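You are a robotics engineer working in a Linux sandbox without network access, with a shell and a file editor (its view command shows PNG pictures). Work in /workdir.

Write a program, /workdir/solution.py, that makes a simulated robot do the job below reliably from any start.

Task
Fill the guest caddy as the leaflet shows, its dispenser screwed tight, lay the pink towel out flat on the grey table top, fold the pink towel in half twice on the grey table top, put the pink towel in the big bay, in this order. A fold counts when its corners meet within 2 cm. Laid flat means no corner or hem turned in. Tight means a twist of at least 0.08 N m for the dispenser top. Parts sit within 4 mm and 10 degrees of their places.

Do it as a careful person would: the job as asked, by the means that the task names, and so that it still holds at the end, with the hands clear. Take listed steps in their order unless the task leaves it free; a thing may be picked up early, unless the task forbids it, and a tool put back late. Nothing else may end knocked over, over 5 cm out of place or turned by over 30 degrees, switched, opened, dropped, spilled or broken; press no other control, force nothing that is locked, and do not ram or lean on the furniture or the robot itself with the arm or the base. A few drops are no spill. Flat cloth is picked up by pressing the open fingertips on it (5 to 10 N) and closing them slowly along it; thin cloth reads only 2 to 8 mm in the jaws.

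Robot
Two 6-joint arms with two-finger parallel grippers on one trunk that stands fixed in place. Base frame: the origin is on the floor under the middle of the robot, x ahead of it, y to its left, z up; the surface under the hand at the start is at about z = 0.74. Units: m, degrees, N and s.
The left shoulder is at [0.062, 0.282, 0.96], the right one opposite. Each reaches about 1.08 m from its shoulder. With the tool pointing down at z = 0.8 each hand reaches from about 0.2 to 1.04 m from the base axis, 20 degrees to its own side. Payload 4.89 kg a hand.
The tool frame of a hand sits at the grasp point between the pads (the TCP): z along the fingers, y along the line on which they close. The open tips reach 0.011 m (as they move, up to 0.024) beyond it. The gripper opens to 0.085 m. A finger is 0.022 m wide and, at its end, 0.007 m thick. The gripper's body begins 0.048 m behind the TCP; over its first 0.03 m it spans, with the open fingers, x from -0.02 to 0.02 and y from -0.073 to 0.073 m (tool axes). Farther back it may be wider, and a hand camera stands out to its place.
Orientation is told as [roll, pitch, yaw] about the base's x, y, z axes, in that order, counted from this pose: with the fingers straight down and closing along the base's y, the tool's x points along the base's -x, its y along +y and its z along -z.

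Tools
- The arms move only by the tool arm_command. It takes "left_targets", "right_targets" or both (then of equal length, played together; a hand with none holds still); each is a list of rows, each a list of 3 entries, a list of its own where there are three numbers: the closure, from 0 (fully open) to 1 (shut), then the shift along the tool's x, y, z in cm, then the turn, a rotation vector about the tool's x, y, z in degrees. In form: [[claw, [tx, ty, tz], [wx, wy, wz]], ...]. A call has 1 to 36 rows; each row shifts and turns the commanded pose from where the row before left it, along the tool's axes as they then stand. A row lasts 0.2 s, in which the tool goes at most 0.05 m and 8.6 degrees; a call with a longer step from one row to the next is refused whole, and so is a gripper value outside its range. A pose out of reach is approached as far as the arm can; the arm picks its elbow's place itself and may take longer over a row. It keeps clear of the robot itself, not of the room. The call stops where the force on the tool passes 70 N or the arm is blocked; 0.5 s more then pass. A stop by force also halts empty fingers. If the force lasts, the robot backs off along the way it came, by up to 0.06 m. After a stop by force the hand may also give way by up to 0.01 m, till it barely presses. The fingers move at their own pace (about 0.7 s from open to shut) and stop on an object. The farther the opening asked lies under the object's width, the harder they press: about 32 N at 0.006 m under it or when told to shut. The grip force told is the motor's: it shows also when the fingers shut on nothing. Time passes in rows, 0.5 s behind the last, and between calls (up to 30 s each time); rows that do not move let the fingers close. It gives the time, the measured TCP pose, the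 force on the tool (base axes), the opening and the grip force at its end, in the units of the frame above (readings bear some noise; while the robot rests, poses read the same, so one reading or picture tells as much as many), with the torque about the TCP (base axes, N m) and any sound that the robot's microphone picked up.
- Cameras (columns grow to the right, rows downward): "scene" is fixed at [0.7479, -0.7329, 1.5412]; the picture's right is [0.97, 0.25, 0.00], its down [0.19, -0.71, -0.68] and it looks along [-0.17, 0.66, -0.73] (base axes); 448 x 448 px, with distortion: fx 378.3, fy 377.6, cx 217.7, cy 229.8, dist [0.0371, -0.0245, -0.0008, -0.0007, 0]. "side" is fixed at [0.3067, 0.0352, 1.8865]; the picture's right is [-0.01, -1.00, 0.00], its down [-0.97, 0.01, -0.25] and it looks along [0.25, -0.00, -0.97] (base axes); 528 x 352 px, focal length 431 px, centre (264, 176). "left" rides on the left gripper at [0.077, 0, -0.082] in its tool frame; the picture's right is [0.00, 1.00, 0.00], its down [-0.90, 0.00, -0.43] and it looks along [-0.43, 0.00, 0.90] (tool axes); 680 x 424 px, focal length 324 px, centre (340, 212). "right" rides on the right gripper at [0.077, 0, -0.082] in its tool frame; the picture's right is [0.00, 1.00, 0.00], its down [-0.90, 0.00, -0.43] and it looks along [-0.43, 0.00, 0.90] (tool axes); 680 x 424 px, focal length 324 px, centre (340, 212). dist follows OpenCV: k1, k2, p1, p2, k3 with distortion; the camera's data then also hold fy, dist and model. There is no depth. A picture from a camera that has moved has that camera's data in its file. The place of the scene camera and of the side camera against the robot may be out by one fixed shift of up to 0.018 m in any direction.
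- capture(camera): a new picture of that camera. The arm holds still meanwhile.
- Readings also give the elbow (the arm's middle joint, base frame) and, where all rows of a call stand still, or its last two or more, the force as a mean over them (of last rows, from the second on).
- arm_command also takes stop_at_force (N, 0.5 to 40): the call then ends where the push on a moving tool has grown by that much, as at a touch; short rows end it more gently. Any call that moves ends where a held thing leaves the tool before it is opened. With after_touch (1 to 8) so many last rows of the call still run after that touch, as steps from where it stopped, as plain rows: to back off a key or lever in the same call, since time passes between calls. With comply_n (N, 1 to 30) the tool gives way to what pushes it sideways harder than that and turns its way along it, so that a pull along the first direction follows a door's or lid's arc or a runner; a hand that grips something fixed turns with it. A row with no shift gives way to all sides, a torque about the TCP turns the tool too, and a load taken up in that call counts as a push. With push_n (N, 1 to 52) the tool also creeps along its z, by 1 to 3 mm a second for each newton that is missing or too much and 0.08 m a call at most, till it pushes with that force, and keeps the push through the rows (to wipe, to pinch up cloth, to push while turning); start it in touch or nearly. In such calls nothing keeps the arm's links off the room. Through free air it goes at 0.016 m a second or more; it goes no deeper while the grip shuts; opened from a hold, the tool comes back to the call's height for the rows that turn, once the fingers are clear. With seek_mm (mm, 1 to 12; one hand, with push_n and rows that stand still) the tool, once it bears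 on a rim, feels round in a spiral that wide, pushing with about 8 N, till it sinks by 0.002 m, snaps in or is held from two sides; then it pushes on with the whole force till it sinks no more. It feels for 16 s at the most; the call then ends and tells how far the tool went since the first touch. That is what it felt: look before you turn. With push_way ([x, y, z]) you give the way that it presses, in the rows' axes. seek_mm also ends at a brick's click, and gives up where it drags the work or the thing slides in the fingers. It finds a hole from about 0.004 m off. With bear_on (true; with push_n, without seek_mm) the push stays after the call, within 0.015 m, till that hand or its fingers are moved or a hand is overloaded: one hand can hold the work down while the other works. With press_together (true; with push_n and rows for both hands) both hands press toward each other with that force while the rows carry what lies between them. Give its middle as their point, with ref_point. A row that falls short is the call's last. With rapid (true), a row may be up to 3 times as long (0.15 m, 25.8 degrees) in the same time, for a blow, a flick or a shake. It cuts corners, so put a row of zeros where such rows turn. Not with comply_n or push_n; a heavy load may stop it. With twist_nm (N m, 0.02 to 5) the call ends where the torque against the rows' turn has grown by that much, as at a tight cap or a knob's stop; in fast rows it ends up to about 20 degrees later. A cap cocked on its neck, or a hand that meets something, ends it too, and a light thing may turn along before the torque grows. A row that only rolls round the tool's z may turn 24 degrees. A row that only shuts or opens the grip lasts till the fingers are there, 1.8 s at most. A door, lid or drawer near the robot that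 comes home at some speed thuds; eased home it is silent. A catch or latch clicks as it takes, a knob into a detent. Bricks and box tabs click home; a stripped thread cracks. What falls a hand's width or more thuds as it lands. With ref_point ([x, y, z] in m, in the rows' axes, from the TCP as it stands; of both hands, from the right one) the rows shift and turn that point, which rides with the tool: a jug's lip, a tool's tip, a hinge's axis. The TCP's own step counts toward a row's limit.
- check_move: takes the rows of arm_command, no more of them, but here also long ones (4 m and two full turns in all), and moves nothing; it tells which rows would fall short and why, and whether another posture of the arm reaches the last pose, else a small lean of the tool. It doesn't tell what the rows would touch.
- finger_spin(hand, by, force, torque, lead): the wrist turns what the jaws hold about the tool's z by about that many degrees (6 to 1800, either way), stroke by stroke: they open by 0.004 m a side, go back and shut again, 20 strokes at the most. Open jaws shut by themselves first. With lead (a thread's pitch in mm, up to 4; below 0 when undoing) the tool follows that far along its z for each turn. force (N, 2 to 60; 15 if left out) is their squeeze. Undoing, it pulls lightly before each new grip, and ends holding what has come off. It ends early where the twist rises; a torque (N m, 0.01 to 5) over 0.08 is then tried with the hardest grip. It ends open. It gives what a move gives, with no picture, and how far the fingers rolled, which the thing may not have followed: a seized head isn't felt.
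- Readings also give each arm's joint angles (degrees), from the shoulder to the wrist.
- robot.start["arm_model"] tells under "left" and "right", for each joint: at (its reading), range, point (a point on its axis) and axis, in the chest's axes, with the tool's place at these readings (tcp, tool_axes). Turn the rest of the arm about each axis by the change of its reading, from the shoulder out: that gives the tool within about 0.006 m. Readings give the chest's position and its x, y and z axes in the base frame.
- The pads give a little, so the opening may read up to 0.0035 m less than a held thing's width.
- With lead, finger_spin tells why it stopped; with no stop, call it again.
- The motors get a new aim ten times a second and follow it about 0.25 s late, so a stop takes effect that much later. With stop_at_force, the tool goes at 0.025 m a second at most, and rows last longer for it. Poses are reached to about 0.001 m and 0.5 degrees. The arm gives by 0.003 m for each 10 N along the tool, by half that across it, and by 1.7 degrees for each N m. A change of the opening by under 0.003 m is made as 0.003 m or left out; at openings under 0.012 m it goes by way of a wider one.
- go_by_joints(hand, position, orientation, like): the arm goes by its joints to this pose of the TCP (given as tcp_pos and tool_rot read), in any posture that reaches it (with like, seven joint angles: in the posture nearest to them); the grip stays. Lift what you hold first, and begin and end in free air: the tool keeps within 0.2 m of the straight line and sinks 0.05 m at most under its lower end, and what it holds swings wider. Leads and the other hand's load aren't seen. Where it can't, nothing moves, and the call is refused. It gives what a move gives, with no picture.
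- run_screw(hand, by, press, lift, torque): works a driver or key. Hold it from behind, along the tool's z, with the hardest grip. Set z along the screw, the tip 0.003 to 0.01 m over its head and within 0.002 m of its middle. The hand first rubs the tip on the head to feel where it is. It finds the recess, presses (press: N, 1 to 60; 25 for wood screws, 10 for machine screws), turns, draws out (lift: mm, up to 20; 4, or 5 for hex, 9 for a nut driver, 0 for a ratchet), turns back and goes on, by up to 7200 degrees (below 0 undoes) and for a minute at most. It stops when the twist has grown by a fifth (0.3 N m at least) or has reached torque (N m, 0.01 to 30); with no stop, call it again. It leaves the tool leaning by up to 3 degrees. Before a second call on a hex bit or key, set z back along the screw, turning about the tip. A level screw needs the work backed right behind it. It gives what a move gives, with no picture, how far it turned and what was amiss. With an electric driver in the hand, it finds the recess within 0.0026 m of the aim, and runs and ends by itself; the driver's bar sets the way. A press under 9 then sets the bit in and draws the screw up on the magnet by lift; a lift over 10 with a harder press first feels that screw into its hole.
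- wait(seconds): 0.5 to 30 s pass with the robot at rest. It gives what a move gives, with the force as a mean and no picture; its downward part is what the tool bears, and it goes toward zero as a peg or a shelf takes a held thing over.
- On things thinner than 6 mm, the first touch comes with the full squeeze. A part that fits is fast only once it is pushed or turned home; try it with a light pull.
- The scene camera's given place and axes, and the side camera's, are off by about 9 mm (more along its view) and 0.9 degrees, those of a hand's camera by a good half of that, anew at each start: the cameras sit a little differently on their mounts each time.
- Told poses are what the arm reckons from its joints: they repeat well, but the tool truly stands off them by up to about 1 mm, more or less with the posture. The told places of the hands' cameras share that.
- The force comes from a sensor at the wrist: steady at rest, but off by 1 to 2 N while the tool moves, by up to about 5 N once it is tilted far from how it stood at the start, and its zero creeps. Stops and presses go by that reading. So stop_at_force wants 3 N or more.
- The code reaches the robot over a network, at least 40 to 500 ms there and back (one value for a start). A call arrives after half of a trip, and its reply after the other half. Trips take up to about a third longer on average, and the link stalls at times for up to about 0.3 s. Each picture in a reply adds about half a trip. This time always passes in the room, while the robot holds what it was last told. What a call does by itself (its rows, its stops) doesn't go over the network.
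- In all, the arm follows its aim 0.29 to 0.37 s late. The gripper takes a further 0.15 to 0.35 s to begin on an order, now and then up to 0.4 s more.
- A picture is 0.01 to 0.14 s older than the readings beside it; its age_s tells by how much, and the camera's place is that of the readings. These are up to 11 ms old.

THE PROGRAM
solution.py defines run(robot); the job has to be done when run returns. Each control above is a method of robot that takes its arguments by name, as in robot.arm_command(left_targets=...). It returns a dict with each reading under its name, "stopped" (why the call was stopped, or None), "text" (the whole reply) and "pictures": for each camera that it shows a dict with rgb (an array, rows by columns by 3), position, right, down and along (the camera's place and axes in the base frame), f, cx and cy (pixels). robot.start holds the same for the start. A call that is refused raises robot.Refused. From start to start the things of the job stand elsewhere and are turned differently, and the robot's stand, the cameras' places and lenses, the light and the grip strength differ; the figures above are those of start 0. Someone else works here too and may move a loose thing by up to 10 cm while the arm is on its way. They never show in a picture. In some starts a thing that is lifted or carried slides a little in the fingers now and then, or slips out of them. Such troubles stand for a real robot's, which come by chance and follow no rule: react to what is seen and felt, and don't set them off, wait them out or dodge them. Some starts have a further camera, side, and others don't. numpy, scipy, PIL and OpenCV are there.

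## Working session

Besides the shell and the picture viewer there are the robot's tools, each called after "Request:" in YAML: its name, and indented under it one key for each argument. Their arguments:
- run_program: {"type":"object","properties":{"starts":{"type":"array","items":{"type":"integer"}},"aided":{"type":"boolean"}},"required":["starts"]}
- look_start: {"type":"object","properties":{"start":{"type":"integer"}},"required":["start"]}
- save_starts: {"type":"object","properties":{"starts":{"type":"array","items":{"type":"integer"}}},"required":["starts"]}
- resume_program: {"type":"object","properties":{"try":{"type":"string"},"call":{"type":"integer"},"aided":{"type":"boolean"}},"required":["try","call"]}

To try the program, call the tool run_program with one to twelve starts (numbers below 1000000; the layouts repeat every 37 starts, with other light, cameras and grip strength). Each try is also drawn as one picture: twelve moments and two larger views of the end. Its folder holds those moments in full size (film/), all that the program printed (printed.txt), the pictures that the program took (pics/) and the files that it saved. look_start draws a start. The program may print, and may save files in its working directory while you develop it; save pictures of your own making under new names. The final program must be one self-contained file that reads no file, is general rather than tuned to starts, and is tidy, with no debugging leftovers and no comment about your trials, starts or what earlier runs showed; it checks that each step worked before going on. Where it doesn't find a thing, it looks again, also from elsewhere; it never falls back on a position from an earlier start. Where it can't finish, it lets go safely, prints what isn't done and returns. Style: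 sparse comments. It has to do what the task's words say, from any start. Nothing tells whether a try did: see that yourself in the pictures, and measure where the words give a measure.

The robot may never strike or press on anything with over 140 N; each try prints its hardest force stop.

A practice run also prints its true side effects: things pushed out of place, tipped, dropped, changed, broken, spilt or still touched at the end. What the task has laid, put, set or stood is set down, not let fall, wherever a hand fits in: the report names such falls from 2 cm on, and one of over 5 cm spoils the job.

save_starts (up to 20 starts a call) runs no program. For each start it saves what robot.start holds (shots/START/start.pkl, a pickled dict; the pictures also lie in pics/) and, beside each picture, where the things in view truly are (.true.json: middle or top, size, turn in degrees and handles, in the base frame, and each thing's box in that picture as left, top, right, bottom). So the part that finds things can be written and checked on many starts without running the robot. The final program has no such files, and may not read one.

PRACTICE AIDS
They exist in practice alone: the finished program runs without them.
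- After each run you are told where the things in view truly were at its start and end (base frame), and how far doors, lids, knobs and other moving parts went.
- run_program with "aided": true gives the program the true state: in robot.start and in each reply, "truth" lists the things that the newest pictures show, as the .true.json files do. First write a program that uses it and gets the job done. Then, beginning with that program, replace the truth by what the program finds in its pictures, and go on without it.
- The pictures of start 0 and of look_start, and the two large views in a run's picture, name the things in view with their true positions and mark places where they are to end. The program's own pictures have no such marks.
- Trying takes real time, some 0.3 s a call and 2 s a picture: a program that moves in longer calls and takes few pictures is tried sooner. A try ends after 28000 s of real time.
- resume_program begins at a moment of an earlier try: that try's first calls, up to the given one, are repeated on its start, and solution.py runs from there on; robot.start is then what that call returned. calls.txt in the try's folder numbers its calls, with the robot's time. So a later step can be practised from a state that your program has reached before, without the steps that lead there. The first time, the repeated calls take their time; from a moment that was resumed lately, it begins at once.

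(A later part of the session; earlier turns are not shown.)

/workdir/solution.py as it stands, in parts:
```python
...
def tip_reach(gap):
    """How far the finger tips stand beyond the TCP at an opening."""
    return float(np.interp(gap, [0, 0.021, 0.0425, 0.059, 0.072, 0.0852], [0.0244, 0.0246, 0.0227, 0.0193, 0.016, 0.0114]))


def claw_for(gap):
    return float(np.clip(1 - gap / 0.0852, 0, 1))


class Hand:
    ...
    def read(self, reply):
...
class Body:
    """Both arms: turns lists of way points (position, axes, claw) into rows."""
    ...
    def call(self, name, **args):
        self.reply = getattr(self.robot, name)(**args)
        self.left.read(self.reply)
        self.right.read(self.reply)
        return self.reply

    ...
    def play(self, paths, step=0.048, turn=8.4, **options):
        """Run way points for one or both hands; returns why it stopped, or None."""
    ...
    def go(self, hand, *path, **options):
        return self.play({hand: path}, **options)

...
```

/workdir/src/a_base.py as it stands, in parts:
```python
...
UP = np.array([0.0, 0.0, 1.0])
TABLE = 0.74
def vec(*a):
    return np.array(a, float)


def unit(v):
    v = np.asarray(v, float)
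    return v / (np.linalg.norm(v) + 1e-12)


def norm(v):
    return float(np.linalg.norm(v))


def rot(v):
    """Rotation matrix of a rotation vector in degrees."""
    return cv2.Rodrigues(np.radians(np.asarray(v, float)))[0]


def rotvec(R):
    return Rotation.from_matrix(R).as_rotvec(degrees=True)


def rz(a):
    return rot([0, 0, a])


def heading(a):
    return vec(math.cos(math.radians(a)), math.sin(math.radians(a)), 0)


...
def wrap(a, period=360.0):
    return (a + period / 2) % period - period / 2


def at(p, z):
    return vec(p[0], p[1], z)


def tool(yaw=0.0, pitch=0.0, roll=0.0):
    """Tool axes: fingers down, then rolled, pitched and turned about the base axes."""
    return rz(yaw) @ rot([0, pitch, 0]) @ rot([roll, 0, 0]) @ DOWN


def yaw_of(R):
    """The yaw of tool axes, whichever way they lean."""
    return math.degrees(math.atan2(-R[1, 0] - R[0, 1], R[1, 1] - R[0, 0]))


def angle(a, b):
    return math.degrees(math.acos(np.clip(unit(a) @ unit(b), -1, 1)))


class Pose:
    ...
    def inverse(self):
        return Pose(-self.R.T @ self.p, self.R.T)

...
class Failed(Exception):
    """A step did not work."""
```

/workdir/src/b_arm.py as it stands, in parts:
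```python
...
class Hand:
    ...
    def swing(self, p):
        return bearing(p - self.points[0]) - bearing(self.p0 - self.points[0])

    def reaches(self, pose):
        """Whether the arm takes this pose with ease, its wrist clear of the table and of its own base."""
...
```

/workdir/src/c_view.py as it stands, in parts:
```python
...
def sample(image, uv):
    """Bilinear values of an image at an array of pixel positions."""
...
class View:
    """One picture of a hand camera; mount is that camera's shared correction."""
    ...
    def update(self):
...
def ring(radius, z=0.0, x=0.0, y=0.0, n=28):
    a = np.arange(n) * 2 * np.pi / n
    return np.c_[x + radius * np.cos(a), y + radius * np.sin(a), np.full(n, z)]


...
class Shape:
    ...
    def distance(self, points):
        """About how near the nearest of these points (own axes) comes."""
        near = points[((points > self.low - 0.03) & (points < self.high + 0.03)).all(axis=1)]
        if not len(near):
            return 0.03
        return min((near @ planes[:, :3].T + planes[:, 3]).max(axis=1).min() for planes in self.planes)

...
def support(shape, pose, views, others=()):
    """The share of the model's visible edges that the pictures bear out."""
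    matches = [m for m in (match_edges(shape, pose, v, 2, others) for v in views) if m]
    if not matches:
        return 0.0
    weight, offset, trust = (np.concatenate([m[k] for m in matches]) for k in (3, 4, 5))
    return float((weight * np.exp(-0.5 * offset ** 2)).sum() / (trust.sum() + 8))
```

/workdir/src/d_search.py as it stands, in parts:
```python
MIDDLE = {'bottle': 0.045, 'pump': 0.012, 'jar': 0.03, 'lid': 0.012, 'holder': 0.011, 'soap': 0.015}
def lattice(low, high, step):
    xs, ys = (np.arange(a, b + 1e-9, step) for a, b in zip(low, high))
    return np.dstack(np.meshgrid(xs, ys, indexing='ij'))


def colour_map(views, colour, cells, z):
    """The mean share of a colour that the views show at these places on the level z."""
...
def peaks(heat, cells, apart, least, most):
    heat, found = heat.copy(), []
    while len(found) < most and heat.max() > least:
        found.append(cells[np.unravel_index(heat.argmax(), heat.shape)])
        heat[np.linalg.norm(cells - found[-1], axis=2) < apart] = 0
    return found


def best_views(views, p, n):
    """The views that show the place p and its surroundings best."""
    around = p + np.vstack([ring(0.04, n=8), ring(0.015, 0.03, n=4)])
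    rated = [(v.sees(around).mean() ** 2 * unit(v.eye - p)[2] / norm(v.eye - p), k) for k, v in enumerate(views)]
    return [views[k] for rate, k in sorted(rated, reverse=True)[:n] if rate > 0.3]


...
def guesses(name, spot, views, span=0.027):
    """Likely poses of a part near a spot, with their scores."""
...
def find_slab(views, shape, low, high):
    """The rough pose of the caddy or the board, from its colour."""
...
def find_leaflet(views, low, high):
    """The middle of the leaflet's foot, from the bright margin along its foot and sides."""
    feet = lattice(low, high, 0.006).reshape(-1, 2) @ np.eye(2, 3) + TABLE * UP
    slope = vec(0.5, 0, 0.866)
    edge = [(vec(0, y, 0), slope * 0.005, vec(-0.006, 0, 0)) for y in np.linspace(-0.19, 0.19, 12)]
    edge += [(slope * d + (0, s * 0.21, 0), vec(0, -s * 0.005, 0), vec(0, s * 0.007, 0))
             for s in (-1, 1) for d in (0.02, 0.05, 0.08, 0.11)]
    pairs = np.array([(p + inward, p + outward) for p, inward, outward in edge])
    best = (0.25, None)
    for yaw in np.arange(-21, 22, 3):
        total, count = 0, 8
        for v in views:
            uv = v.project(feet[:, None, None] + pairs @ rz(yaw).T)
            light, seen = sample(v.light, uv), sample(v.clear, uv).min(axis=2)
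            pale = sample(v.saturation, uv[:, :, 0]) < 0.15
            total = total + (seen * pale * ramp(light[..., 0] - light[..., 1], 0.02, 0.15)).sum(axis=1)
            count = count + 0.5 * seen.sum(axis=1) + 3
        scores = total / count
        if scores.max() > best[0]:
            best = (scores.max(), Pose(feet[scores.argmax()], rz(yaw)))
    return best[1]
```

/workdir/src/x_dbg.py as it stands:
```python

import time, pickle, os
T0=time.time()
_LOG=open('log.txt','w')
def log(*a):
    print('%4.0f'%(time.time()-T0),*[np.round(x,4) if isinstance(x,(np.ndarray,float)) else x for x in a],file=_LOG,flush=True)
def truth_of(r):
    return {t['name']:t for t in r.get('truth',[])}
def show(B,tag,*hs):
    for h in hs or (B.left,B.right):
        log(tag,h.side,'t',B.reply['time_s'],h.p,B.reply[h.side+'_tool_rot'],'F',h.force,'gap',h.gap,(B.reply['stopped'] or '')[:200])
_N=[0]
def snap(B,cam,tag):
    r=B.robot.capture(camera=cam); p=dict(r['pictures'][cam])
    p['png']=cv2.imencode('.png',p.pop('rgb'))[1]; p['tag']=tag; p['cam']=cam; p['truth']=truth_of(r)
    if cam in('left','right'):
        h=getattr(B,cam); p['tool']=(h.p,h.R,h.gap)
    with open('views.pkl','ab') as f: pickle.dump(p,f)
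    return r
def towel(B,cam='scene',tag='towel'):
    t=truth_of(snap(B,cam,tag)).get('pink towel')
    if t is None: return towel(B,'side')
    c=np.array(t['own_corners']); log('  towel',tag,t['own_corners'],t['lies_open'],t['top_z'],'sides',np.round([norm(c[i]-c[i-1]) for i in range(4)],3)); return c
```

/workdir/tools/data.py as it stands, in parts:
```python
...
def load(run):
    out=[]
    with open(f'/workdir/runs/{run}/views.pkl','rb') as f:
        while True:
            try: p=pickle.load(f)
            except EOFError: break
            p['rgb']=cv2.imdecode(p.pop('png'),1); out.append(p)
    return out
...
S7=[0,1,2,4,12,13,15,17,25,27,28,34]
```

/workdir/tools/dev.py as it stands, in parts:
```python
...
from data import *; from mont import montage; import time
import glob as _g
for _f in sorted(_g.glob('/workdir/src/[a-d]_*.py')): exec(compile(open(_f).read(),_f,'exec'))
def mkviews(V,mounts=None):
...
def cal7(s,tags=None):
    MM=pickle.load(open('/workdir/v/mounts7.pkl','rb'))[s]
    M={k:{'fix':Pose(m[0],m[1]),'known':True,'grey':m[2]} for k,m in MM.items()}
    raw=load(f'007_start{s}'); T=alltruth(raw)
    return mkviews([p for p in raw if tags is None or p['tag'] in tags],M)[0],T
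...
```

```bash
cd /workdir; sed -i 's/best = (scores.max(), Pose(feet\[scores.argmax()\], rz(yaw)))/best = (scores.max(), Pose(feet[scores.argmax()] - 0.005 * heading(yaw), rz(yaw)))/' src/d_search.py
cat > src/e_room.py <<'E'


def gripper_cloud(gap):
    """Points on the outside of a gripper with its camera and wrist, in tool axes."""
    tip, y = tip_reach(gap), gap / 2
    heights = vec(0, 6, 13, 21, 29, 37, 44, 51, 60) / 1000
    outer = y + np.interp(heights, [0, 0.018, 0.037, 0.048], [0.0075, 0.011, 0.02, 0.033])
    points = [(x * (1 + 6 * h), s * b, tip - h) for h, o in zip(heights, outer) for b in (y, (y + o) / 2, o)
              for x in (-0.011, 0, 0.011) for s in (-1, 1)]
    points += [(x, b, -0.048) for x in (-0.02, 0, 0.02) for b in np.linspace(-y - 0.03, y + 0.03, 9)]
    points += [(x, b, z) for x in (-0.02, 0.02) for b in (-0.07, 0.07) for z in (-0.062, -0.08)]
    points += [(x, b, z) for x in (0.055, 0.08, 0.105) for b in (-0.025, 0, 0.025) for z in (-0.068, -0.105)]
    return np.vstack([points] + [ring(r, z, n=14) for r, z in ((0.04, -0.078), (0.045, -0.12), (0.05, -0.17), (0.06, -0.24))])


class Room:
    """What is known to stand on the table."""

    def __init__(self):
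        self.caddy = self.board = self.leaflet = None
        self.parts = {}
        self.cells = lattice((0.1, -1.0), (1.1, 0.6), 0.005)
        self.cloth = np.zeros(self.cells.shape[:2], np.float32)

    def map_cloth(self, views):
        self.cloth[:] = 0
        for colour, top in (('pink', 0.04), ('blue', 0.11)):
            mask = np.uint8(colour_map(views, colour, self.cells, TABLE + 0.012) > 0.45)
            inside = cv2.distanceTransform(mask, cv2.DIST_L2, 3) * 0.005
            self.cloth = np.maximum(self.cloth, np.minimum(top, inside * (0.4 + 8 * top)))

    def solids(self, skip=None):
        fixed = [(WALLS, self.caddy), (BOARD, self.board), (POST, self.board), (EASEL, self.leaflet)]
        return [s for s in fixed if s[1]] + [(SHAPES[n], p) for n, p in self.parts.items() if n != skip]

    def near(self, name, p):
        """The things close to p that may hide the part there."""
        return [(s, q) for s, q in self.solids(name) if s not in (EASEL, BOARD) and s.distance(q.inverse()(p[None])) < 0.029]

    def clearance(self, points, skip=None):
        """The least distance of the points from anything; cloth counts as soft."""
        heap = sample(self.cloth, ((points[:, :2] - self.cells[0, 0]) / 0.005)[:, ::-1])
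        soft = np.where(heap > 0.003, 0.006 + 0.25 * (points[:, 2] - TABLE - heap), 1)
        soft = np.maximum(soft, points[:, 2] - TABLE - heap)
        return min([points[:, 2].min() - TABLE, soft.min()]
                   + [shape.distance(pose.inverse()(points)) for shape, pose in self.solids(skip)])

    def goal(self, name):
        """Where a part belongs."""
        if name in WELL_X:
            return self.caddy @ Pose([WELL_X[name], WELL_Y, FLOOR])
        under, height = SEATS[name]
        return Pose(at(self.parts[under].p, TABLE + FLOOR + height), rz(self.parts[under].yaw) if name == 'soap' else np.eye(3))

    def in_bay(self, name):
        p = self.caddy.inverse()(self.parts[name](0, 0, MIDDLE[name]))
        return abs(p[0]) < 0.125 and abs(p[1] - BAY_Y) < 0.09


SEATS = {'pump': ('bottle', 0.085), 'lid': ('jar', 0.0526), 'soap': ('holder', 0.003)}
SAME_AFTER = {'bottle': 90, 'pump': 45, 'jar': 30, 'lid': 30, 'holder': 180, 'soap': 180}
# Where the jaws may close: middle, bearings of the closing line, width, how far the tips may pass the middle, cost.
ROUND, SQUARE, ACROSS, ALONG = range(0, 360, 15), range(0, 360, 90), (90, 270), (0, 180)
GRIPS = {
    'bottle': [((0, 0, 0.058), SQUARE, 0.05, (0.016, 0.006), 0), ((0, 0, 0.042), SQUARE, 0.05, (0.014,), 0.1),
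               ((0, 0, 0.0865), ROUND, 0.0238, (0.004,), 2)],
    'pump': [((0, 0, 0.0083), ROUND, 0.0318, (0.009, 0.005), 0), ((0, 0, 0.037), ROUND, 0.0192, (0.005,), 2.5)],
    'jar': [((0, 0, 0.04), ROUND, 0.054, (0.012, 0), 0)],
    'lid': [((0, 0, 0.021), ROUND, 0.0146, (0.0045,), 0)],
    'holder': [((x, 0, 0.016), ACROSS, 0.0556, (0.009, 0.0035), 40 * abs(x)) for x in (0, -0.012, 0.012, -0.024, 0.024)]
              + [((0, y, 0.016), ACROSS, 0.003, (0.007,), 3) for y in (-0.0263, 0.0263)],
    'soap': [((x, 0, 0.02), ACROSS, 0.0428, (0.011, 0.004, -0.002), 40 * abs(x)) for x in (0, -0.01, 0.01, -0.02, 0.02)]
            + [((0, 0, 0.02), ALONG, 0.0706, (0.011,), 2)],
}


class Grasp:
    """A hold on a part (the tool in the part's axes), and where the part is to go in it."""

    def __init__(self, hold, width, cost):
        self.hold, self.width, self.cost = hold, width, cost
        self.opening = self.goal = None


def grasps(hand, name, pose):
    back = pose.inverse()
    for middle, bearings, width, depths, cost in GRIPS[name]:
        for y in (pose.R @ heading(b) for b in bearings):
            if abs(y[2]) > 0.55:
                continue
            for lean in (0, -12, 12, -25, 25, -38, 38, -48, 48):
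                z = rot(y * lean) @ unit(y * y[2] - UP)
                R = np.c_[np.cross(y, z), y, z]
                turned = abs(wrap(yaw_of(R) - hand.swing(pose.p) / 2))
                for k, depth in enumerate(depths):
                    hold = back @ Pose(pose(middle) + z * (depth - tip_reach(width)), R)
                    yield Grasp(hold, width, cost + 0.5 * k + 0.025 * angle(z, -UP) + 2 * abs(y[2]) + (turned / 130) ** 2)


def tightness(clearance, enough):
    return 3 * max(0, 1 - clearance / enough) ** 2 + 20 * (clearance < 0.0005)


def plan_grasp(room, hand, other, name, goals, avoid=()):
    """The best hold that takes the part from where it is to one of the goals (pose, cost)."""
    pose, shape = room.parts[name], SHAPES[name]
    best, least = None, 30
    for g in sorted(grasps(hand, name, pose), key=lambda g: g.cost):
        if g.cost + min(extra for _, extra in goals) >= least:
            break
        start = pose @ g.hold
        options = []
        for goal, extra in goals:
            end = goal @ g.hold
            lean = angle(end.R[:, 2], -UP)
            if lean < 60:
                options.append((extra + 0.015 * lean + abs(wrap(yaw_of(end.R) - yaw_of(start.R))) / 300
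                                + (wrap(yaw_of(end.R) - hand.swing(end.p) / 2) / 130) ** 2, goal))
        options.sort(key=lambda o: o[0])
        cost = g.cost + sum(3 for a in avoid if angle(a.hold.R[:, 1], g.hold.R[:, 1]) % 160 < 20)
        if not options or cost + options[0][0] >= least:
            continue
        fits = []
        for spare in (0.016, 0.009):
            opening = min(max(g.width + spare, 0.02), 0.085)
            cloud = gripper_cloud(opening)
            own = shape.distance(g.hold(cloud))
            around = min(room.clearance(start(cloud), name), room.clearance(start(gripper_cloud(g.width)), name))
            fits.append((tightness(around, 0.007) + tightness(own, 0.003) + 60 * (0.016 - spare), opening))
        extra, g.opening = min(fits)
        cost += extra
        if cost + options[0][0] >= least or not (hand.reaches(start) and hand.reaches(start + 0.1 * UP)):
            continue
        for extra, goal in options:
            end = goal @ g.hold
            if cost + extra >= least:
                break
            extra += tightness(min(room.clearance(end(gripper_cloud(g.width + w)), name) for w in (0, 0.008)), 0.003)
            apart = norm((end(0, 0, -0.24) - other)[:2]) > 0.24
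            if cost + extra < least and apart and hand.reaches(end) and hand.reaches(end + 0.08 * UP):
                best, least, g.goal = g, cost + extra, goal
    if best:
        best.cost = least
    return best
E
cat > src/f_job.py <<'E'


ORDER = ('bottle', 'pump', 'jar', 'lid', 'holder', 'soap')
SURE = {'bottle': 0.42, 'pump': 0.4, 'jar': 0.55, 'lid': 0.42, 'holder': 0.5, 'soap': 0.55}
FLAT = (1e-5, 1e-3, 1e-3)


def aimed(target, R, distance):
    """The tool pose with these axes whose camera looks at the target."""
    return Pose(target - R @ CAMERA(0, 0, distance), R)


class Job:
    """Looking and moving, for all the steps."""

    def __init__(self, robot):
        self.robot, self.body, self.room = robot, Body(robot), Room()
        self.left, self.right = self.body.left, self.body.right

    def look(self, hand):
        reply = self.robot.capture(camera=hand.side)
        keep(self, hand, reply)  #D
        return View(reply['pictures'][hand.side], hand.mount, hand.pose, hand.gap)

    def other(self, hand):
        return self.left if hand is self.right else self.right

    def rest(self, hand):
        """Where a hand waits while the other one works."""
        y = self.room.caddy.p[1] + (0.22 if hand is self.left else -0.62)
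        return Pose([max(self.room.caddy.p[0] - 0.03, 0.45), y, 1.02], tool())

    def route(self, hand, goal, claw=None):
        """Way points up, across and down to a pose, as low as is safe."""
        cloud, skip = gripper_cloud(max(hand.gap, 0.0852 * (1 - (hand.claw if claw is None else claw)))), None
        if hand.held:
            skip, grip = hand.held
            cloud = np.vstack([cloud, grip(SHAPES[skip].points[::2])])
        yaws = [wrap(yaw_of(q.R) - hand.swing(q.p)) + hand.swing(q.p) for q in (hand, goal)]
        ends = [rz(-y) @ q.R for y, q in zip(yaws, (hand, goal))]
        spin = rotvec(ends[1] @ ends[0].T)
        steps = [Pose(hand.p + t * (goal.p - hand.p), rz(yaws[0] + t * (yaws[1] - yaws[0])) @ rot(t * spin) @ ends[0])
                 for t in np.linspace(0, 1, 13)]
        far = norm((goal.p - hand.p)[:2]) > 0.12
        for level in np.arange(min(hand.p[2], goal.p[2]), 1.2, 0.015):
            way = [Pose(at(q.p, max(q.p[2], level)), q.R) for q in steps]
            if all(self.room.clearance(q(cloud), skip) > 0.014 and (not far or q(cloud)[:, 2].min() > TABLE + 0.07) for q in way[1:-1]):
                break
        return [(q.p, q.R, claw) for q in (way[0], way[4], way[8], way[12], goal)]

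    def move(self, goals):
        """Take one or both hands to poses; an idle hand that is not at its rest goes there."""
        for hand in (self.left, self.right):
            if hand not in goals and norm(hand.p - self.rest(hand).p) > 0.02 and not hand.held:
                goals[hand] = (self.rest(hand), 0.0)
        stop = self.body.play({hand: self.route(hand, *goal) for hand, goal in goals.items()})
        if stop:
            raise Failed(f'the arm stopped on its way ({stop})')

    def view(self, hand, target, distance=0.24, yaw=0.0):
        for pitch, more in ((10, 0), (22, 0), (-8, 0), (25, 0.08), (38, 0.08), (-22, 0.05)):
            pose = aimed(target, tool(yaw, pitch), distance + more)
            if hand.reaches(pose) and self.room.clearance(pose(gripper_cloud(0.085))) > 0.02:
                self.move({hand: (pose, 0.0)})
                return self.look(hand)
        return None

    def survey(self):
        """Find the caddy, the board and the leaflet, and fit each camera's mount on the first two."""
        room, hands = self.room, (self.left, self.right)
        views = {h: [] for h in hands}
        for x in (0.5, 0.62, 0.42):
            self.body.play({h: [(at(h.p, 1.1),), (vec(x, y, 1.14), tool(0, 18), 0.0)] for h, y in zip(hands, (0.25, -0.35))})
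            for h in hands:
                views[h].append(self.look(h))
            room.caddy = find_slab(views[self.left], CADDY, (0.15, -0.1), (0.9, 0.6))
            room.board = find_slab(views[self.right], BOARD, (0.15, -0.8), (0.9, -0.05))
            if room.caddy and room.board:
                break
        else:
            raise Failed('the caddy or the board is not to be seen')
        for yaw, ahead in ((65, 0.03), (0, 0.12), (-65, 0.03)):
            R = tool(yaw, 14)
            self.body.play({h: [(q.p, q.R)] for h, q in ((self.left, aimed(room.caddy(ahead, 0, 0) + heading(yaw) * 0.02, R, 0.42)),
                                                         (self.right, aimed(room.board(ahead, 0, 0), R, 0.42)))})
            for h in hands:
                views[h].append(self.look(h))
        room.caddy, room.board = (fit(shape, pose, views[h], (20, 12, 6, 4, 3, 2, 2), (0.01, 0.01) + FLAT + (3,), mount=h.mount)
                                  for h, shape, pose in zip(hands, (CADDY, BOARD), (room.caddy, room.board)))
        for h in hands:
            h.mount['known'] = True
            for v in views[h]:
                v.update()
        middle = (room.caddy.p + room.board.p)[:2] / 2
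        room.leaflet = find_leaflet([views[h][k] for h in hands for k in (0, -2)], middle + (0.15, -0.1), middle + (0.35, 0.17))
        room.map_cloth(views[self.right] + views[self.left][:1])
        log('survey', room.caddy.p, room.caddy.yaw, support(CADDY, room.caddy, views[self.left]), room.board.p, support(BOARD, room.board, views[self.right]), room.leaflet and room.leaflet.p, [(h.mount['fix'].p * 1000).round(1).tolist() for h in hands])  #D
        for name in ('lid', 'soap', 'jar', 'holder', 'bottle', 'pump'):
            self.search(name, views[self.right], room.board.p, 0.34)

    def search(self, name, views, around, radius):
        """Find a part anywhere within the radius; returns whether it was found."""
        room, shape = self.room, SHAPES[name]
        cells = lattice(around[:2] - radius, around[:2] + radius, 0.004)
        heat = cv2.GaussianBlur(colour_map(views, shape.colour, cells, TABLE + 0.025), (0, 0), 2.5 if name == 'pump' else 4)
        places = np.dstack([cells, np.zeros_like(heat)])
        heat[places[..., 0] < min(room.caddy.p[0], room.board.p[0]) - 0.21] = 0
        if room.leaflet:
            behind = room.leaflet.inverse()(places)
            heat[(behind[..., 0] > -0.01) & (np.abs(behind[..., 1]) < 0.22)] = 0
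        taken = [(n, p(0, 0, MIDDLE[n])) for n, p in room.parts.items() if n != name]
        for _, p in taken:
            heat[np.linalg.norm(cells - p[:2], axis=2) < 0.028] = 0
        found = []
        for spot in peaks(heat, cells, 0.045, 0.08, 7 if name in ('pump', 'lid') else 4):
            near = best_views(views, at(spot, TABLE + 0.02), 3)
            found += [(score, pose, near) for score, pose in guesses(name, spot, near)]
        best = (SURE[name], None)
        for _, pose, near in sorted(found, key=lambda f: -f[0])[:5]:
            pose = fit(shape, pose, near, (7, 5, 3, 2), (0.01, 0.01, 0.005, 8, 8, 10))
            score = support(shape, pose, near)
            if score > best[0] and all(norm((pose(0, 0, MIDDLE[name]) - p)[:2]) > 0.025 for _, p in taken):
                best = (score, pose)
        if best[1]:
            room.parts[name] = best[1]
        log('search', name, best[0], best[1] and err(name, best[1]))  #D
        return best[1] is not None

    def refit(self, name, views, loose=(0.005, 0.005, 0.003, 4, 4, 6)):
        """Check a part's known pose against new pictures; returns whether they bear it out."""
        shape, old = SHAPES[name], self.room.parts[name]
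        others = self.room.near(name, old(0, 0, MIDDLE[name]))
        pose = fit(shape, old, views, (8, 5, 3, 2), loose, others)
        score = min(support(shape, pose, [v], others) for v in views[-1:])
        log('refit', name, len(views), score, err(name, pose))  #D
        if score < 0.75 * SURE[name]:
            return False
        self.room.parts[name] = pose
        return True

    def track_caddy(self, view):
        room = self.room
        others = [(SHAPES[n], p) for n, p in room.parts.items() if norm(p.p - room.caddy.p) < 0.25]
        pose = fit(CADDY, room.caddy, [view], (6, 4, 2), (0.003, 0.003) + FLAT + (1,), others)
        log('caddy', (pose.p - room.caddy.p)[:2] * 1000, pose.yaw, support(CADDY, pose, [view], others), err('caddy', pose))  #D
        room.caddy = pose


class Filling(Job):
    def fill(self):
        self.survey()
        for name in ORDER:
            self.install(name)

    def install(self, name):
        self.tried = []
        for _ in range(8):
            try:
                if self.advance(name):
                    return
            except Failed as trouble:
                print(f'{name}: {trouble}')
                log('FAILED', name, trouble)  #D
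                self.back_off()
        raise Failed(f'the {name} could not be fitted')

    def back_off(self):
        for hand in (self.left, self.right):
            if hand.held:
                raise Failed('still holding')
            if hand.p[2] < 0.9:
                self.body.go(hand, (hand.p - 0.06 * hand.R[:, 2],), (at(hand.p - 0.06 * hand.R[:, 2], 0.93),))

    def advance(self, name):
        """Bring a part one carry nearer to its place; returns whether it is there."""
        room = self.room
        hand, views = self.sight(name)
        pose = room.parts[name]
        stage = room.caddy(0, BAY_Y - 0.015, FLOOR)
        upright = [rz(room.caddy.yaw + a) for a in range(0, 360, SAME_AFTER[name])]
        goals = []
        if hand is self.left and (name == 'pump' or pose.tilt < 30):
            home = room.goal(name)
            goals += [(Pose(home.p, home.R @ rz(a)), 0) for a in range(0, 360, SAME_AFTER[name])]
        elif name != 'pump':
            goals += [(Pose(stage, R), 0) for R in upright]
        if pose.tilt > 30 and (hand is self.right or not room.in_bay(name)):
            for spin in (0, 180) if name == 'pump' else range(0, 360, 90):
                R = rz(room.caddy.yaw) @ rot([-103 if name == 'pump' else -90, 0, 0]) @ rz(spin)
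                p = room.caddy(-0.03, BAY_Y, FLOOR) - R[:, 2] * (0 if name == 'pump' else MIDDLE[name])
                goals.append((Pose(at(p, stage[2] - (SHAPES[name].points @ R[2]).min()), R), 3))
        grasp = self.take(hand, name, goals, views)
        final = hand is self.left and norm(grasp.goal.p - room.goal(name).p) < 0.02
        self.put(hand, name, grasp, final)
        if final and name == 'pump':
            self.screw()
        return final and self.confirm(name)

    def hand_for(self, name):
        p = self.room.parts[name].p
        return self.left if p[1] > self.room.caddy.p[1] - 0.14 else self.right

    def sight(self, name):
        """Look at a part from close by; returns the hand that is to take it, and its pictures."""
        room = self.room
        if name in room.parts:
            hand, spot = self.hand_for(name), room.parts[name](0, 0, MIDDLE[name])
            views = [self.view(hand, spot)]
            if views[0] and self.refit(name, views):
                return hand, views
            views = [v for v in views + [self.view(hand, spot, 0.36, a) for a in (40, -40)] if v]
            if self.search(name, views, spot, 0.2) and hand is self.hand_for(name):
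                return hand, best_views(views, room.parts[name].p, 2)
        raise Failed('it is not to be seen')

    def take(self, hand, name, goals, views):
        room, shape = self.room, SHAPES[name]
        for _ in range(3):
            before = room.parts[name]
            grasp = plan_grasp(room, hand, self.rest(self.other(hand)).p, name, goals, self.tried)
            if not grasp:
                raise Failed('no way to take it')
            start = before @ grasp.hold
            log('plan', name, hand.side, grasp.cost, 'w', grasp.width, grasp.opening, 'yaw', round(yaw_of(start.R)), 'lean', round(angle(start.R[:, 2], -UP)), 'goal tilt', round(grasp.goal.tilt))  #D
            back = tip_reach(grasp.opening) - start.inverse()(before(shape.points))[:, 2].min() + 0.025
            self.move({hand: (start + -min(back, 0.09) * start.R[:, 2], claw_for(grasp.opening))})
            views = views[-1:] + [self.look(hand)]
            if not self.refit(name, views):
                raise Failed('it is no longer there')
            if norm((room.parts[name] @ grasp.hold).p - start.p) < 0.006:
                break
        start = room.parts[name] @ grasp.hold
        z = start.R[:, 2]
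        above = start.p - z * ((start.p - hand.p) @ z - 0.005)
        stop = self.body.go(hand, (above, start.R), (start.p,), step=0.005, stop_at_force=6)
        show(self.body, 'down', hand, start.p)  #D
        if stop and (start.p - hand.p) @ z > 0.005:
            self.tried.append(grasp)
            raise Failed('the fingers met something on the way down')
        self.body.go(hand, (None, None, 1.0))
        show(self.body, 'shut', hand)  #D
        if not -0.005 < hand.gap - grasp.width < 0.005:
            self.tried.append(grasp)
            self.body.go(hand, (None, None, claw_for(grasp.opening)))
            raise Failed('the grip missed')
        grip = hand.pose.inverse() @ room.parts[name]
        hand.held = (name, grip + (0, (grasp.hold.inverse().p - grip.p)[1], 0))
        return grasp

    def feel_grip(self, hand, width):
        if hand.gap < width - 0.008:
            name, grip = hand.held
            self.room.parts[name], hand.held = hand.pose @ grip, None
            raise Failed('it slipped from the fingers')

    def put(self, hand, name, grasp, final):
        room, shape = self.room, SHAPES[name]
        goal = grasp.goal
        depth = {'pump': 0.068, 'lid': 0.008, 'soap': 0.02}.get(name, 0.01) if final else 0.003
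        self.body.go(hand, (hand.p + 0.025 * UP,), step=0.02)
        show(self.body, 'lifted', hand)  #D
        self.feel_grip(hand, grasp.width)
        try:
            self.move({hand: (goal @ hand.held[1].inverse() + (depth + 0.025) * UP,)})
        finally:
            self.feel_grip(hand, grasp.width)
        view = self.look(hand)
        carried = fit(shape, hand.pose @ hand.held[1], [view], (10, 6, 4, 2), (0.003, 0.0005, 0.002, 0.7, 4, 0.7), axes=hand.R)
        log('in hand', name, support(shape, carried, [view]), (hand.pose.inverse()(carried(0, 0, MIDDLE[name])) - hand.held[1](0, 0, MIDDLE[name])) * 1000, rotvec(hand.R.T @ carried.R @ hand.held[1].R.T).round(1), err(name, carried))  #D
        room.parts[name] = carried
        hand.held = (name, hand.pose.inverse() @ carried)
        if final:
            was = room.goal(name)
            self.track_caddy(view)
            if name in SEATS:
                self.refit(SEATS[name][0], [view], (0.002, 0.002, 0.0003, 0.3, 0.3, 2))
            goal = room.goal(name) @ was.inverse() @ goal
        end = goal @ hand.held[1].inverse()
        self.body.go(hand, (end.p + (depth + 0.006) * UP, end.R), step=0.02)
        sink = 0.008 if name == 'pump' and final else 0.002
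        way = [(end.p + h * UP, end.R) for h in np.r_[np.arange(depth + 0.002, 0.008, -0.004), np.arange(0.006, -sink - 0.001, -0.002)]]
        self.body.go(hand, *way, stop_at_force=4)
        show(self.body, 'put ' + name, hand, end.p)  #D
        room.parts[name] = hand.pose @ hand.held[1]
        if hand.p[2] - end.p[2] > 0.005 and final:
            self.body.go(hand, (None,), push_n=8, seek_mm=5)
            show(self.body, 'seek', hand, end.p); log(self.body.reply['text'][:300])  #D
        room.parts[name], hand.held = hand.pose @ hand.held[1], None
        self.body.go(hand, (None, None, claw_for(max(grasp.width + 0.01, 0.02))))
        self.body.go(hand, (hand.p - 0.05 * hand.R[:, 2],), step=0.025)

    def screw(self):
        hand, room = self.left, self.room
        for k in range(3):
            pose = room.parts['pump']
            view = self.view(hand, pose(0, 0, 0.01), 0.2)
            self.refit('pump', [view], (0.002, 0.002, 0.003, 3, 3, 10))
            pose = room.parts['pump']
            yaw = min((wrap(pose.yaw + a) for a in (0, 180)), key=lambda y: -y if y < 150 else 999)
            p = at(room.parts['bottle'].p, pose.p[2] + 0.002 + tip_reach(0.032))
            self.move({hand: (Pose(p + 0.05 * UP, tool(yaw)), claw_for(0.05))})
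            self.body.go(hand, (p, tool(yaw)), step=0.005, stop_at_force=6)
            self.body.go(hand, (None, None, 1.0))
            show(self.body, 'regrip', hand, p)  #D
            for j in range(int((yaw + 170) // 60)):
                reply = self.body.call('arm_command', left_targets=[[1.0, [0, 0, 0], [0, 0, 10]]] * 6, push_n=4, twist_nm=0.15)
                show(self.body, 'twist', hand); log('   ', hand.torque, hand.q, reply['text'][:200] if j == 0 or reply['stopped'] else '')  #D
                if reply['stopped']:
                    break
            turned = yaw_of(hand.R) - yaw
            room.parts['pump'] = Pose(pose.p, rz(turned) @ pose.R)
            self.body.go(hand, (None, None, claw_for(0.05)))
            self.body.go(hand, (hand.p + 0.06 * UP,))
            if reply['stopped']:
                break

    def confirm(self, name):
        view = self.view(self.left, self.room.parts[name](0, 0, MIDDLE[name]), 0.22)
        self.track_caddy(view)
        self.refit(name, [view], (0.003, 0.003, 0.002, 3, 3, 4))
        pose, goal = self.room.parts[name], self.room.goal(name)
        log('confirm', name, (pose.p - goal.p) * 1000, pose.tilt, pose.yaw, TRUTH.get(NAMES[name]))  #D
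        return True


def run(robot):
    job = Filling(robot)
    probe(job)  #D
    job.fill()
E
cat > src/a_dbg.py <<'E'

import time, pickle
T0 = time.time()
_LOG = open('log.txt', 'w')
TRUTH = {}
NOW = [0.0]
NAMES = {'bottle': 'square dispenser bottle', 'jar': 'round guest jar', 'lid': 'wooden jar lid', 'holder': 'oblong soap holder', 'soap': 'yellow guest soap', 'pump': 'dispenser top', 'caddy': 'guest caddy'}
def _f(x):
    if isinstance(x, np.ndarray): return str(np.round(x, 1 if np.abs(x).max() > 3 else 3).tolist()).replace(' ', '')
    return '%.3f' % x if isinstance(x, (float, np.floating)) else x
def log(*a):
    print('%4.0f' % NOW[0], *[_f(x) for x in a], file=_LOG, flush=True)
def show(B, tag, h, goal=None):
    NOW[0] = B.reply['time_s']
    log(tag, h.side[0], h.p if goal is None else 'off ' + str(((h.p - goal) * 1000).round(1)), 'yaw %.0f' % yaw_of(h.R), 'F', h.force.round(1), 'gap %.1f' % (h.gap * 1000), (B.reply['stopped'] or '')[:160])
_N = [0]
def keep(job, hand, reply):
    NOW[0] = job.body.reply['time_s']
    t = {t['name']: t for t in reply.get('truth', [])}
    TRUTH.clear(); TRUTH.update(t)
    p = dict(reply['pictures'][hand.side]); p['png'] = cv2.imencode('.png', p.pop('rgb'))[1]
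    p.update(tag=_N[0], cam=hand.side, truth=t, tool=(hand.p, hand.R, hand.gap), time=NOW[0], fix=(hand.mount['fix'].p, hand.mount['fix'].R, hand.mount.get('grey')),
             parts={n: (q.p, q.R) for n, q in list(job.room.parts.items()) + [(k, getattr(job.room, k)) for k in ('caddy', 'board', 'leaflet')] if q})
    with open('views.pkl', 'ab') as f: pickle.dump(p, f)
    log('pic', _N[0], hand.side[0]); _N[0] += 1
def err(name, pose):
    t = TRUTH.get(NAMES[name])
    if not t: return ''
    s = CADDY if name == 'caddy' else SHAPES[name]
    return 'err %s tilt %.0f/%s' % (((pose((s.low + s.high) / 2) - t['centre']) * 1000).round(1), pose.tilt, t['tilt'])
def probe(job):
    pass
E
cat > tools/build.sh <<'E'
#!/bin/sh
cd /workdir
if [ "$1" = final ]; then cat src/a_base.py src/[b-w]_*.py | grep -v '  #D$' > solution.py; else cat src/[a-w]_*.py $@ > solution.py; fi
python -m pyflakes solution.py 2>/dev/null | grep -v "multiple\|imported but" | head; python -m py_compile solution.py
E
chmod +x tools/build.sh; sed -i "s#\[a-d\]_\*.py#[a-w]_*.py#; s#^import glob as _g#import glob as _g, os; os.chdir('/workdir')#" tools/dev.py; rm src/e1.py src/e2.py src/x_dbg.py
cat > tools/t_plan.py <<'E'
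exec(open('/workdir/tools/dev.py').read())
np.set_printoptions(suppress=True,precision=3,linewidth=170)
class Rob: pass
log=lambda *a: None
for s in S7:
    r=Rob(); r.start=pickle.load(open(f'shots/{s}/start.pkl','rb')); J=Filling(r); room=J.room
    V,T=cal7(s,['over','cal','sur']); VR=[v for v in V if v.cam=='right' and v.tag!='cal']
    room.caddy=Pose(at(T['guest caddy']['centre'],.74)); t=T['guest set board']; room.board=Pose(at(t['centre'],.74),rz(wrap(t['yaw']+90,180)))
    t=T['caddy leaflet']; room.leaflet=Pose(at(t['centre'],.74),rz(t['yaw']+90))@Pose([-.0965,0,0]); room.map_cloth(VR); t0=time.time()
    TRUTH.update(T)
    for n in ('lid', 'soap', 'jar', 'holder', 'bottle', 'pump'): J.search(n,VR,room.board.p,0.34)
    print(s,'search %.1f'%(time.time()-t0),[(n,int(norm(room.parts[n]((SHAPES[n].low+SHAPES[n].high)/2)-T[NAMES[n]]['centre'])*1000)) if n in room.parts else n for n in ORDER])
    class Done(Exception): pass
    out=[]
    def take(hand,name,goals,views):
        t0=time.time(); g=plan_grasp(room,hand,J.rest(J.other(hand)).p,name,goals)
        if not g: out.append(f'{name} NONE'); raise Done
        a=room.parts[name]@g.hold; b=g.goal@g.hold
        out.append('%s%s %.1f y%d/%d l%d/%d w%d%s'%(name[0],hand.side[0].upper(),g.cost,yaw_of(a.R),yaw_of(b.R),angle(a.R[:,2],-UP),angle(b.R[:,2],-UP),g.width*1000,' %.1fs'%(time.time()-t0) if time.time()-t0>0.5 else '')); return g
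    J.take=take; J.sight=lambda n:(J.hand_for(n),[]); J.put=lambda h,n,g,f: room.parts.__setitem__(n,g.goal); J.screw=lambda:None; J.confirm=lambda n:True
    for n in ORDER:
        try:
            for k in range(4):
                if J.advance(n): break
        except (Done,KeyError): room.parts[n]=room.goal(n)
    print('   ',' | '.join(out))
E
python tools/t_plan.py
```

```text
0 search 4.7 [('bottle', 4), ('pump', 1), ('jar', 0), ('lid', 0), ('holder', 0), ('soap', 3)]
    bR 0.1 y-1/0 l0/1 w50 | bL 0.0 y0/0 l0/0 w50 | pR 4.2 y39/90 l0/0 w31 | pL 4.0 y90/44 l48/55 w31 | jR 0.1 y0/0 l0/0 w54 | jL 0.0 y0/0 l0/0 w54 | lR 0.1 y0/0 l0/0 w14 | lL 0.0 y0/0 l0/0 w14 | hR 0.2 y-23/0 l0/1 w55 | hL 0.5 y0/0 l0/0 w55 | sR 0.4 y54/0 l0/0 w42 | sL 1.0 y0/0 l0/0 w42
1 search 5.0 [('bottle', 2), ('pump', 2), 'jar', ('lid', 1), ('holder', 2), ('soap', 1)]
    bR 3.0 y102/90 l38/51 w50 | bL 0.0 y0/0 l0/0 w50 | pR 3.8 y-18/90 l1/0 w31 | pL 4.0 y90/44 l48/55 w31 | lR 0.1 y0/0 l1/0 w14 | lL 0.0 y0/0 l0/0 w14 | hR 0.6 y52/0 l0/0 w55 | hL 0.5 y0/0 l0/0 w55 | sR 0.3 y-13/0 l4/2 w42 | sL 1.0 y0/0 l0/0 w42
2 search 4.4 [('bottle', 1), ('pump', 4), ('jar', 1), ('lid', 0), ('holder', 2), ('soap', 2)]
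    bR 0.6 y-83/0 l0/0 w50 | bL 0.0 y0/0 l0/0 w50 | pR 4.8 y69/90 l0/2 w31 | pL 4.0 y90/44 l48/55 w31 | jR 0.0 y0/0 l0/0 w54 | jL 0.0 y0/0 l0/0 w54 | lR 0.1 y1/0 l1/0 w14 | lL 0.0 y0/0 l0/0 w14 | hR 0.9 y-83/0 l2/5 w55 | hL 0.5 y0/0 l0/0 w55 | sR 0.3 y8/0 l3/1 w42 | sL 1.0 y0/0 l0/0 w42
4 search 4.5 [('bottle', 1), ('pump', 1), ('jar', 1), ('lid', 1), ('holder', 1), ('soap', 1)]
    bR 0.7 y-43/0 l6/6 w50 | bL 0.0 y0/0 l0/0 w50 | pR 4.1 y68/90 l2/0 w31 | pL 4.0 y90/44 l48/55 w31 | jR 0.0 y0/0 l0/0 w54 | jL 0.0 y0/0 l0/0 w54 | lR 0.0 y0/0 l0/0 w14 | lL 0.0 y0/0 l0/0 w14 | hR 0.2 y25/0 l1/0 w55 | hL 0.5 y0/0 l0/0 w55 | sR 2.7 y18/90 l0/1 w70 | sL 1.0 y0/0 l0/0 w42
12 search 3.5 [('bottle', 4), ('pump', 8), ('jar', 1), ('lid', 0), ('holder', 1), ('soap', 1)]
    bR 0.1 y-9/0 l0/0 w50 | bL 0.0 y0/0 l0/0 w50 | pR 6.0 y-65/-92 l17/15 w31 | pL 4.1 y90/44 l48/55 w31 | jR 0.1 y0/0 l0/0 w54 | jL 0.0 y-14/-14 l0/0 w54 | lR 0.0 y0/0 l0/0 w14 | lL 0.0 y-14/-14 l0/0 w14 | hR 0.8 y-57/0 l12/8 w55 | hL 1.0 y0/0 l0/0 w55 | sR 0.5 y-25/0 l4/5 w42 | sL 1.4 y0/0 l0/0 w42
13 search 3.9 [('bottle', 3), ('pump', 3), ('jar', 1), ('lid', 1), ('holder', 1), ('soap', 2)]
    bR 0.3 y11/0 l3/0 w50 | bL 0.0 y0/0 l0/0 w50 | pR 5.0 y17/-90 l12/7 w31 | pL 4.0 y90/44 l48/55 w31 | jR 0.1 y0/0 l0/0 w54 | jL 0.0 y0/0 l0/0 w54 | lR 0.1 y0/0 l0/0 w14 | lL 0.0 y0/0 l0/0 w14 | hR 0.9 y-25/0 l13/9 w55 | hL 0.5 y0/0 l0/0 w55 | sR 0.2 y-27/0 l1/1 w42 | sL 1.0 y0/0 l0/0 w42
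15 search 4.2 [('bottle', 1), ('pump', 0), ('jar', 1), ('lid', 0), ('holder', 1), ('soap', 1)]
    bR 3.7 y51/90 l0/0 w50 | bL 2.5 y-90/0 l38/52 w50 | bL 0.0 y0/0 l0/0 w50 | pR 4.3 y26/90 l6/0 w31 | pL 4.0 y90/44 l48/55 w31 | jR 0.0 y0/0 l0/0 w54 | jL 0.0 y0/0 l0/0 w54 | lR 0.1 y0/0 l0/0 w14 | lL 0.0 y0/0 l0/0 w14 | hR 0.5 y-57/0 l2/6 w55 | hL 0.5 y0/0 l0/0 w55 | sR 0.4 y-53/0 l1/2 w42 | sL 1.0 y0/0 l0/0 w42
17 search 3.4 [('bottle', 2), ('pump', 2), ('jar', 0), ('lid', 0), ('holder', 2), ('soap', 1)]
    bR 2.0 y-4/0 l38/49 w50 | bL 0.0 y0/0 l0/0 w50 | pR 5.6 y25/-90 l25/9 w31 | pL 4.0 y90/44 l48/55 w31 | jR 0.0 y31/29 l0/0 w54 | jL 0.0 y0/0 l0/0 w54 | lR 0.1 y30/29 l0/0 w14 | lL 0.0 y0/0 l0/0 w14 | hR 0.4 y-12/0 l4/1 w55 | hL 0.5 y0/0 l0/0 w55 | sR 0.3 y38/0 l0/1 w42 | sL 1.0 y0/0 l0/0 w42
25 search 4.1 [('bottle', 0), ('pump', 2), ('jar', 1), ('lid', 1), ('holder', 0), ('soap', 3)]
    bR 0.1 y26/0 l0/0 w50 | bL 0.0 y0/0 l0/0 w50 | pR 4.2 y62/90 l5/11 w31 | pL 3.9 y90/44 l48/55 w31 | jR 0.1 y-1/0 l0/0 w54 | jL 0.0 y0/0 l0/0 w54 | lR 0.1 y0/0 l1/1 w14 | lL 0.0 y0/0 l0/0 w14 | hR 0.7 y-88/0 l0/1 w55 | hL 0.5 y0/0 l0/0 w55 | sR 0.2 y5/0 l1/0 w42 | sL 1.0 y0/0 l0/0 w42
27 search 5.8 [('bottle', 2), ('pump', 5), 'jar', ('lid', 0), ('holder', 0), ('soap', 1)]
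    bR 2.5 y-81/0 l48/39 w50 | bL 0.0 y0/0 l0/0 w50 | pR 4.0 y-14/90 l6/1 w31 | pL 4.0 y90/44 l48/55 w31 | lR 0.1 y0/0 l0/0 w14 | lL 0.0 y0/0 l0/0 w14 | hR 1.0 y-59/0 l12/4 w55 | hL 0.5 y0/0 l0/0 w55 | sR 1.3 y81/0 l12/14 w42 | sL 1.0 y0/0 l0/0 w42
28 search 5.2 [('bottle', 1), ('pump', 2), ('jar', 0), ('lid', 0), ('holder', 0), ('soap', 2)]
    bR 0.6 y-43/0 l4/4 w50 | bL 0.0 y0/0 l0/0 w50 | pR 4.2 y20/-90 l1/0 w31 | pL 4.1 y90/44 l48/55 w31 | jR 0.1 y0/0 l0/0 w54 | jL 0.0 y-14/-14 l0/0 w54 | lR 0.0 y-1/0 l0/0 w14 | lL 0.0 y-14/-14 l0/0 w14 | hR 1.0 y-54/0 l12/13 w55 | hL 0.5 y0/0 l0/0 w55 | sR 1.1 y-23/0 l12/11 w42 | sL 1.0 y0/0 l0/0 w42
34 search 4.0 [('bottle', 1), ('pump', 15), ('jar', 1), ('lid', 0), ('holder', 1), ('soap', 1)]
    bR 0.6 y-67/0 l1/8 w50 | bL 0.0 y0/0 l0/0 w50 | pR 3.8 y51/90 l2/0 w31 | pL 4.0 y90/44 l48/55 w31 | jR 0.1 y0/0 l0/0 w54 | jL 0.0 y0/0 l0/0 w54 | lR 0.1 y0/0 l0/0 w14 | lL 0.0 y0/0 l0/0 w14 | hR 1.1 y62/0 l12/7 w55 | hL 0.5 y0/0 l0/0 w55 | sR 0.4 y-57/0 l0/3 w42 | sL 1.0 y0/0 l0/0 w42
```

```bash
cd /workdir; python - <<'E'
s=open('src/f_job.py').read()
s=s.replace("cells, TABLE + 0.025), (0, 0)","cells, TABLE + (0.05 if name == 'jar' else 0.025)), (0, 0)")
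s=s.replace("7 if name in ('pump', 'lid') else 4)","4 if name == 'soap' else 7)")
open('src/f_job.py','w').write(s)
E
python tools/t_plan.py | grep search | cut -c1-120
cat > src/x_probe.py <<'E'
def probe(job):
    B, L, R = job.body, job.left, job.right
    if abs(R.p[0] - 0.6272) > 1e-4: return
    B.play({L: [(vec(0.5, 0.2, 1.0), tool(0))], R: [(vec(0.5, -0.4, 1.0), tool(0))]})
    m = vec(0.5, -0.12, 0.95)
    for tag, d, Rl, Rr in (('y0', (0, 1, 0), tool(0), tool(0)), ('y90', (0, 1, 0), tool(-90), tool(90)), ('yroll', (0, 1, 0), tool(0, 0, -20), tool(0, 0, 20)),
                           ('x0', (1, 0, 0), tool(0), tool(0)), ('xroll', (1, 0, 0), tool(0, 0, -25), tool(0, 0, 25))):
        d = vec(*d)
        s = B.play({L: [(m + d * 0.13 + (0, 0.08, 0), Rl, 0.5)], R: [(m - d * 0.13 - (0, 0.08, 0), Rr, 0.5)]})
        s2 = B.play({L: [(m + d * 0.13,), (m + d * 0.04,)], R: [(m - d * 0.13,), (m - d * 0.04,)]}, step=0.01)
        log(tag, s, s2, L.p - R.p, L.force, R.force, B.reply['text'][:300] if tag == 'y0' else '')
        B.play({L: [(L.p + (0, 0.12, 0),)], R: [(R.p - (0, 0.12, 0),)]})
    B.play({L: [(vec(0.5, 0.2, 1.0), tool(0), 0)], R: [(vec(0.45, -0.45, 0.9), tool(0), 0)]})
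    for z, pitch in ((0.76, 0), (0.76, 15), (0.95, 0), (1.2, 0)):
        rows = B.rows({R: [(vec(0.40, -0.45, z), tool(0, pitch))]}, 1, 90)[R]
        step = (tool(0, pitch).T @ vec(-1, 0, 0)).tolist()
        r = job.robot.check_move(right_targets=rows + [[0, step, [0, 0, 0]]] * 25)
        log('near', z, pitch, [x for x in np.arange(0.4, 0.15, -0.01).round(2) if R.reaches(Pose([x, -0.45, z], tool(0, pitch)))][-1], r['text'][:420])
E
tools/build.sh src/x_probe.py
```

```text
0 search 4.4 [('bottle', 4), ('pump', 1), ('jar', 0), ('lid', 0), ('holder', 0), ('soap', 3)]
1 search 4.1 [('bottle', 2), ('pump', 2), ('jar', 1), ('lid', 1), ('holder', 2), ('soap', 1)]
2 search 4.3 [('bottle', 1), ('pump', 4), ('jar', 1), ('lid', 0), ('holder', 2), ('soap', 2)]
4 search 5.0 [('bottle', 1), ('pump', 1), ('jar', 1), ('lid', 1), ('holder', 1), ('soap', 1)]
12 search 4.1 [('bottle', 4), ('pump', 8), ('jar', 1), ('lid', 0), ('holder', 1), ('soap', 1)]
13 search 4.8 [('bottle', 3), ('pump', 3), ('jar', 1), ('lid', 1), ('holder', 1), ('soap', 2)]
15 search 4.4 [('bottle', 1), ('pump', 0), ('jar', 1), ('lid', 0), ('holder', 1), ('soap', 1)]
17 search 3.9 [('bottle', 2), ('pump', 2), ('jar', 0), ('lid', 0), ('holder', 2), ('soap', 1)]
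25 search 4.0 [('bottle', 0), ('pump', 2), ('jar', 1), ('lid', 1), ('holder', 0), ('soap', 3)]
27 search 4.0 [('bottle', 2), ('pump', 5), ('jar', 1), ('lid', 0), ('holder', 0), ('soap', 1)]
28 search 3.9 [('bottle', 1), ('pump', 2), ('jar', 0), ('lid', 0), ('holder', 0), ('soap', 2)]
34 search 4.1 [('bottle', 1), ('pump', 15), ('jar', 1), ('lid', 0), ('holder', 1), ('soap', 1)]
```

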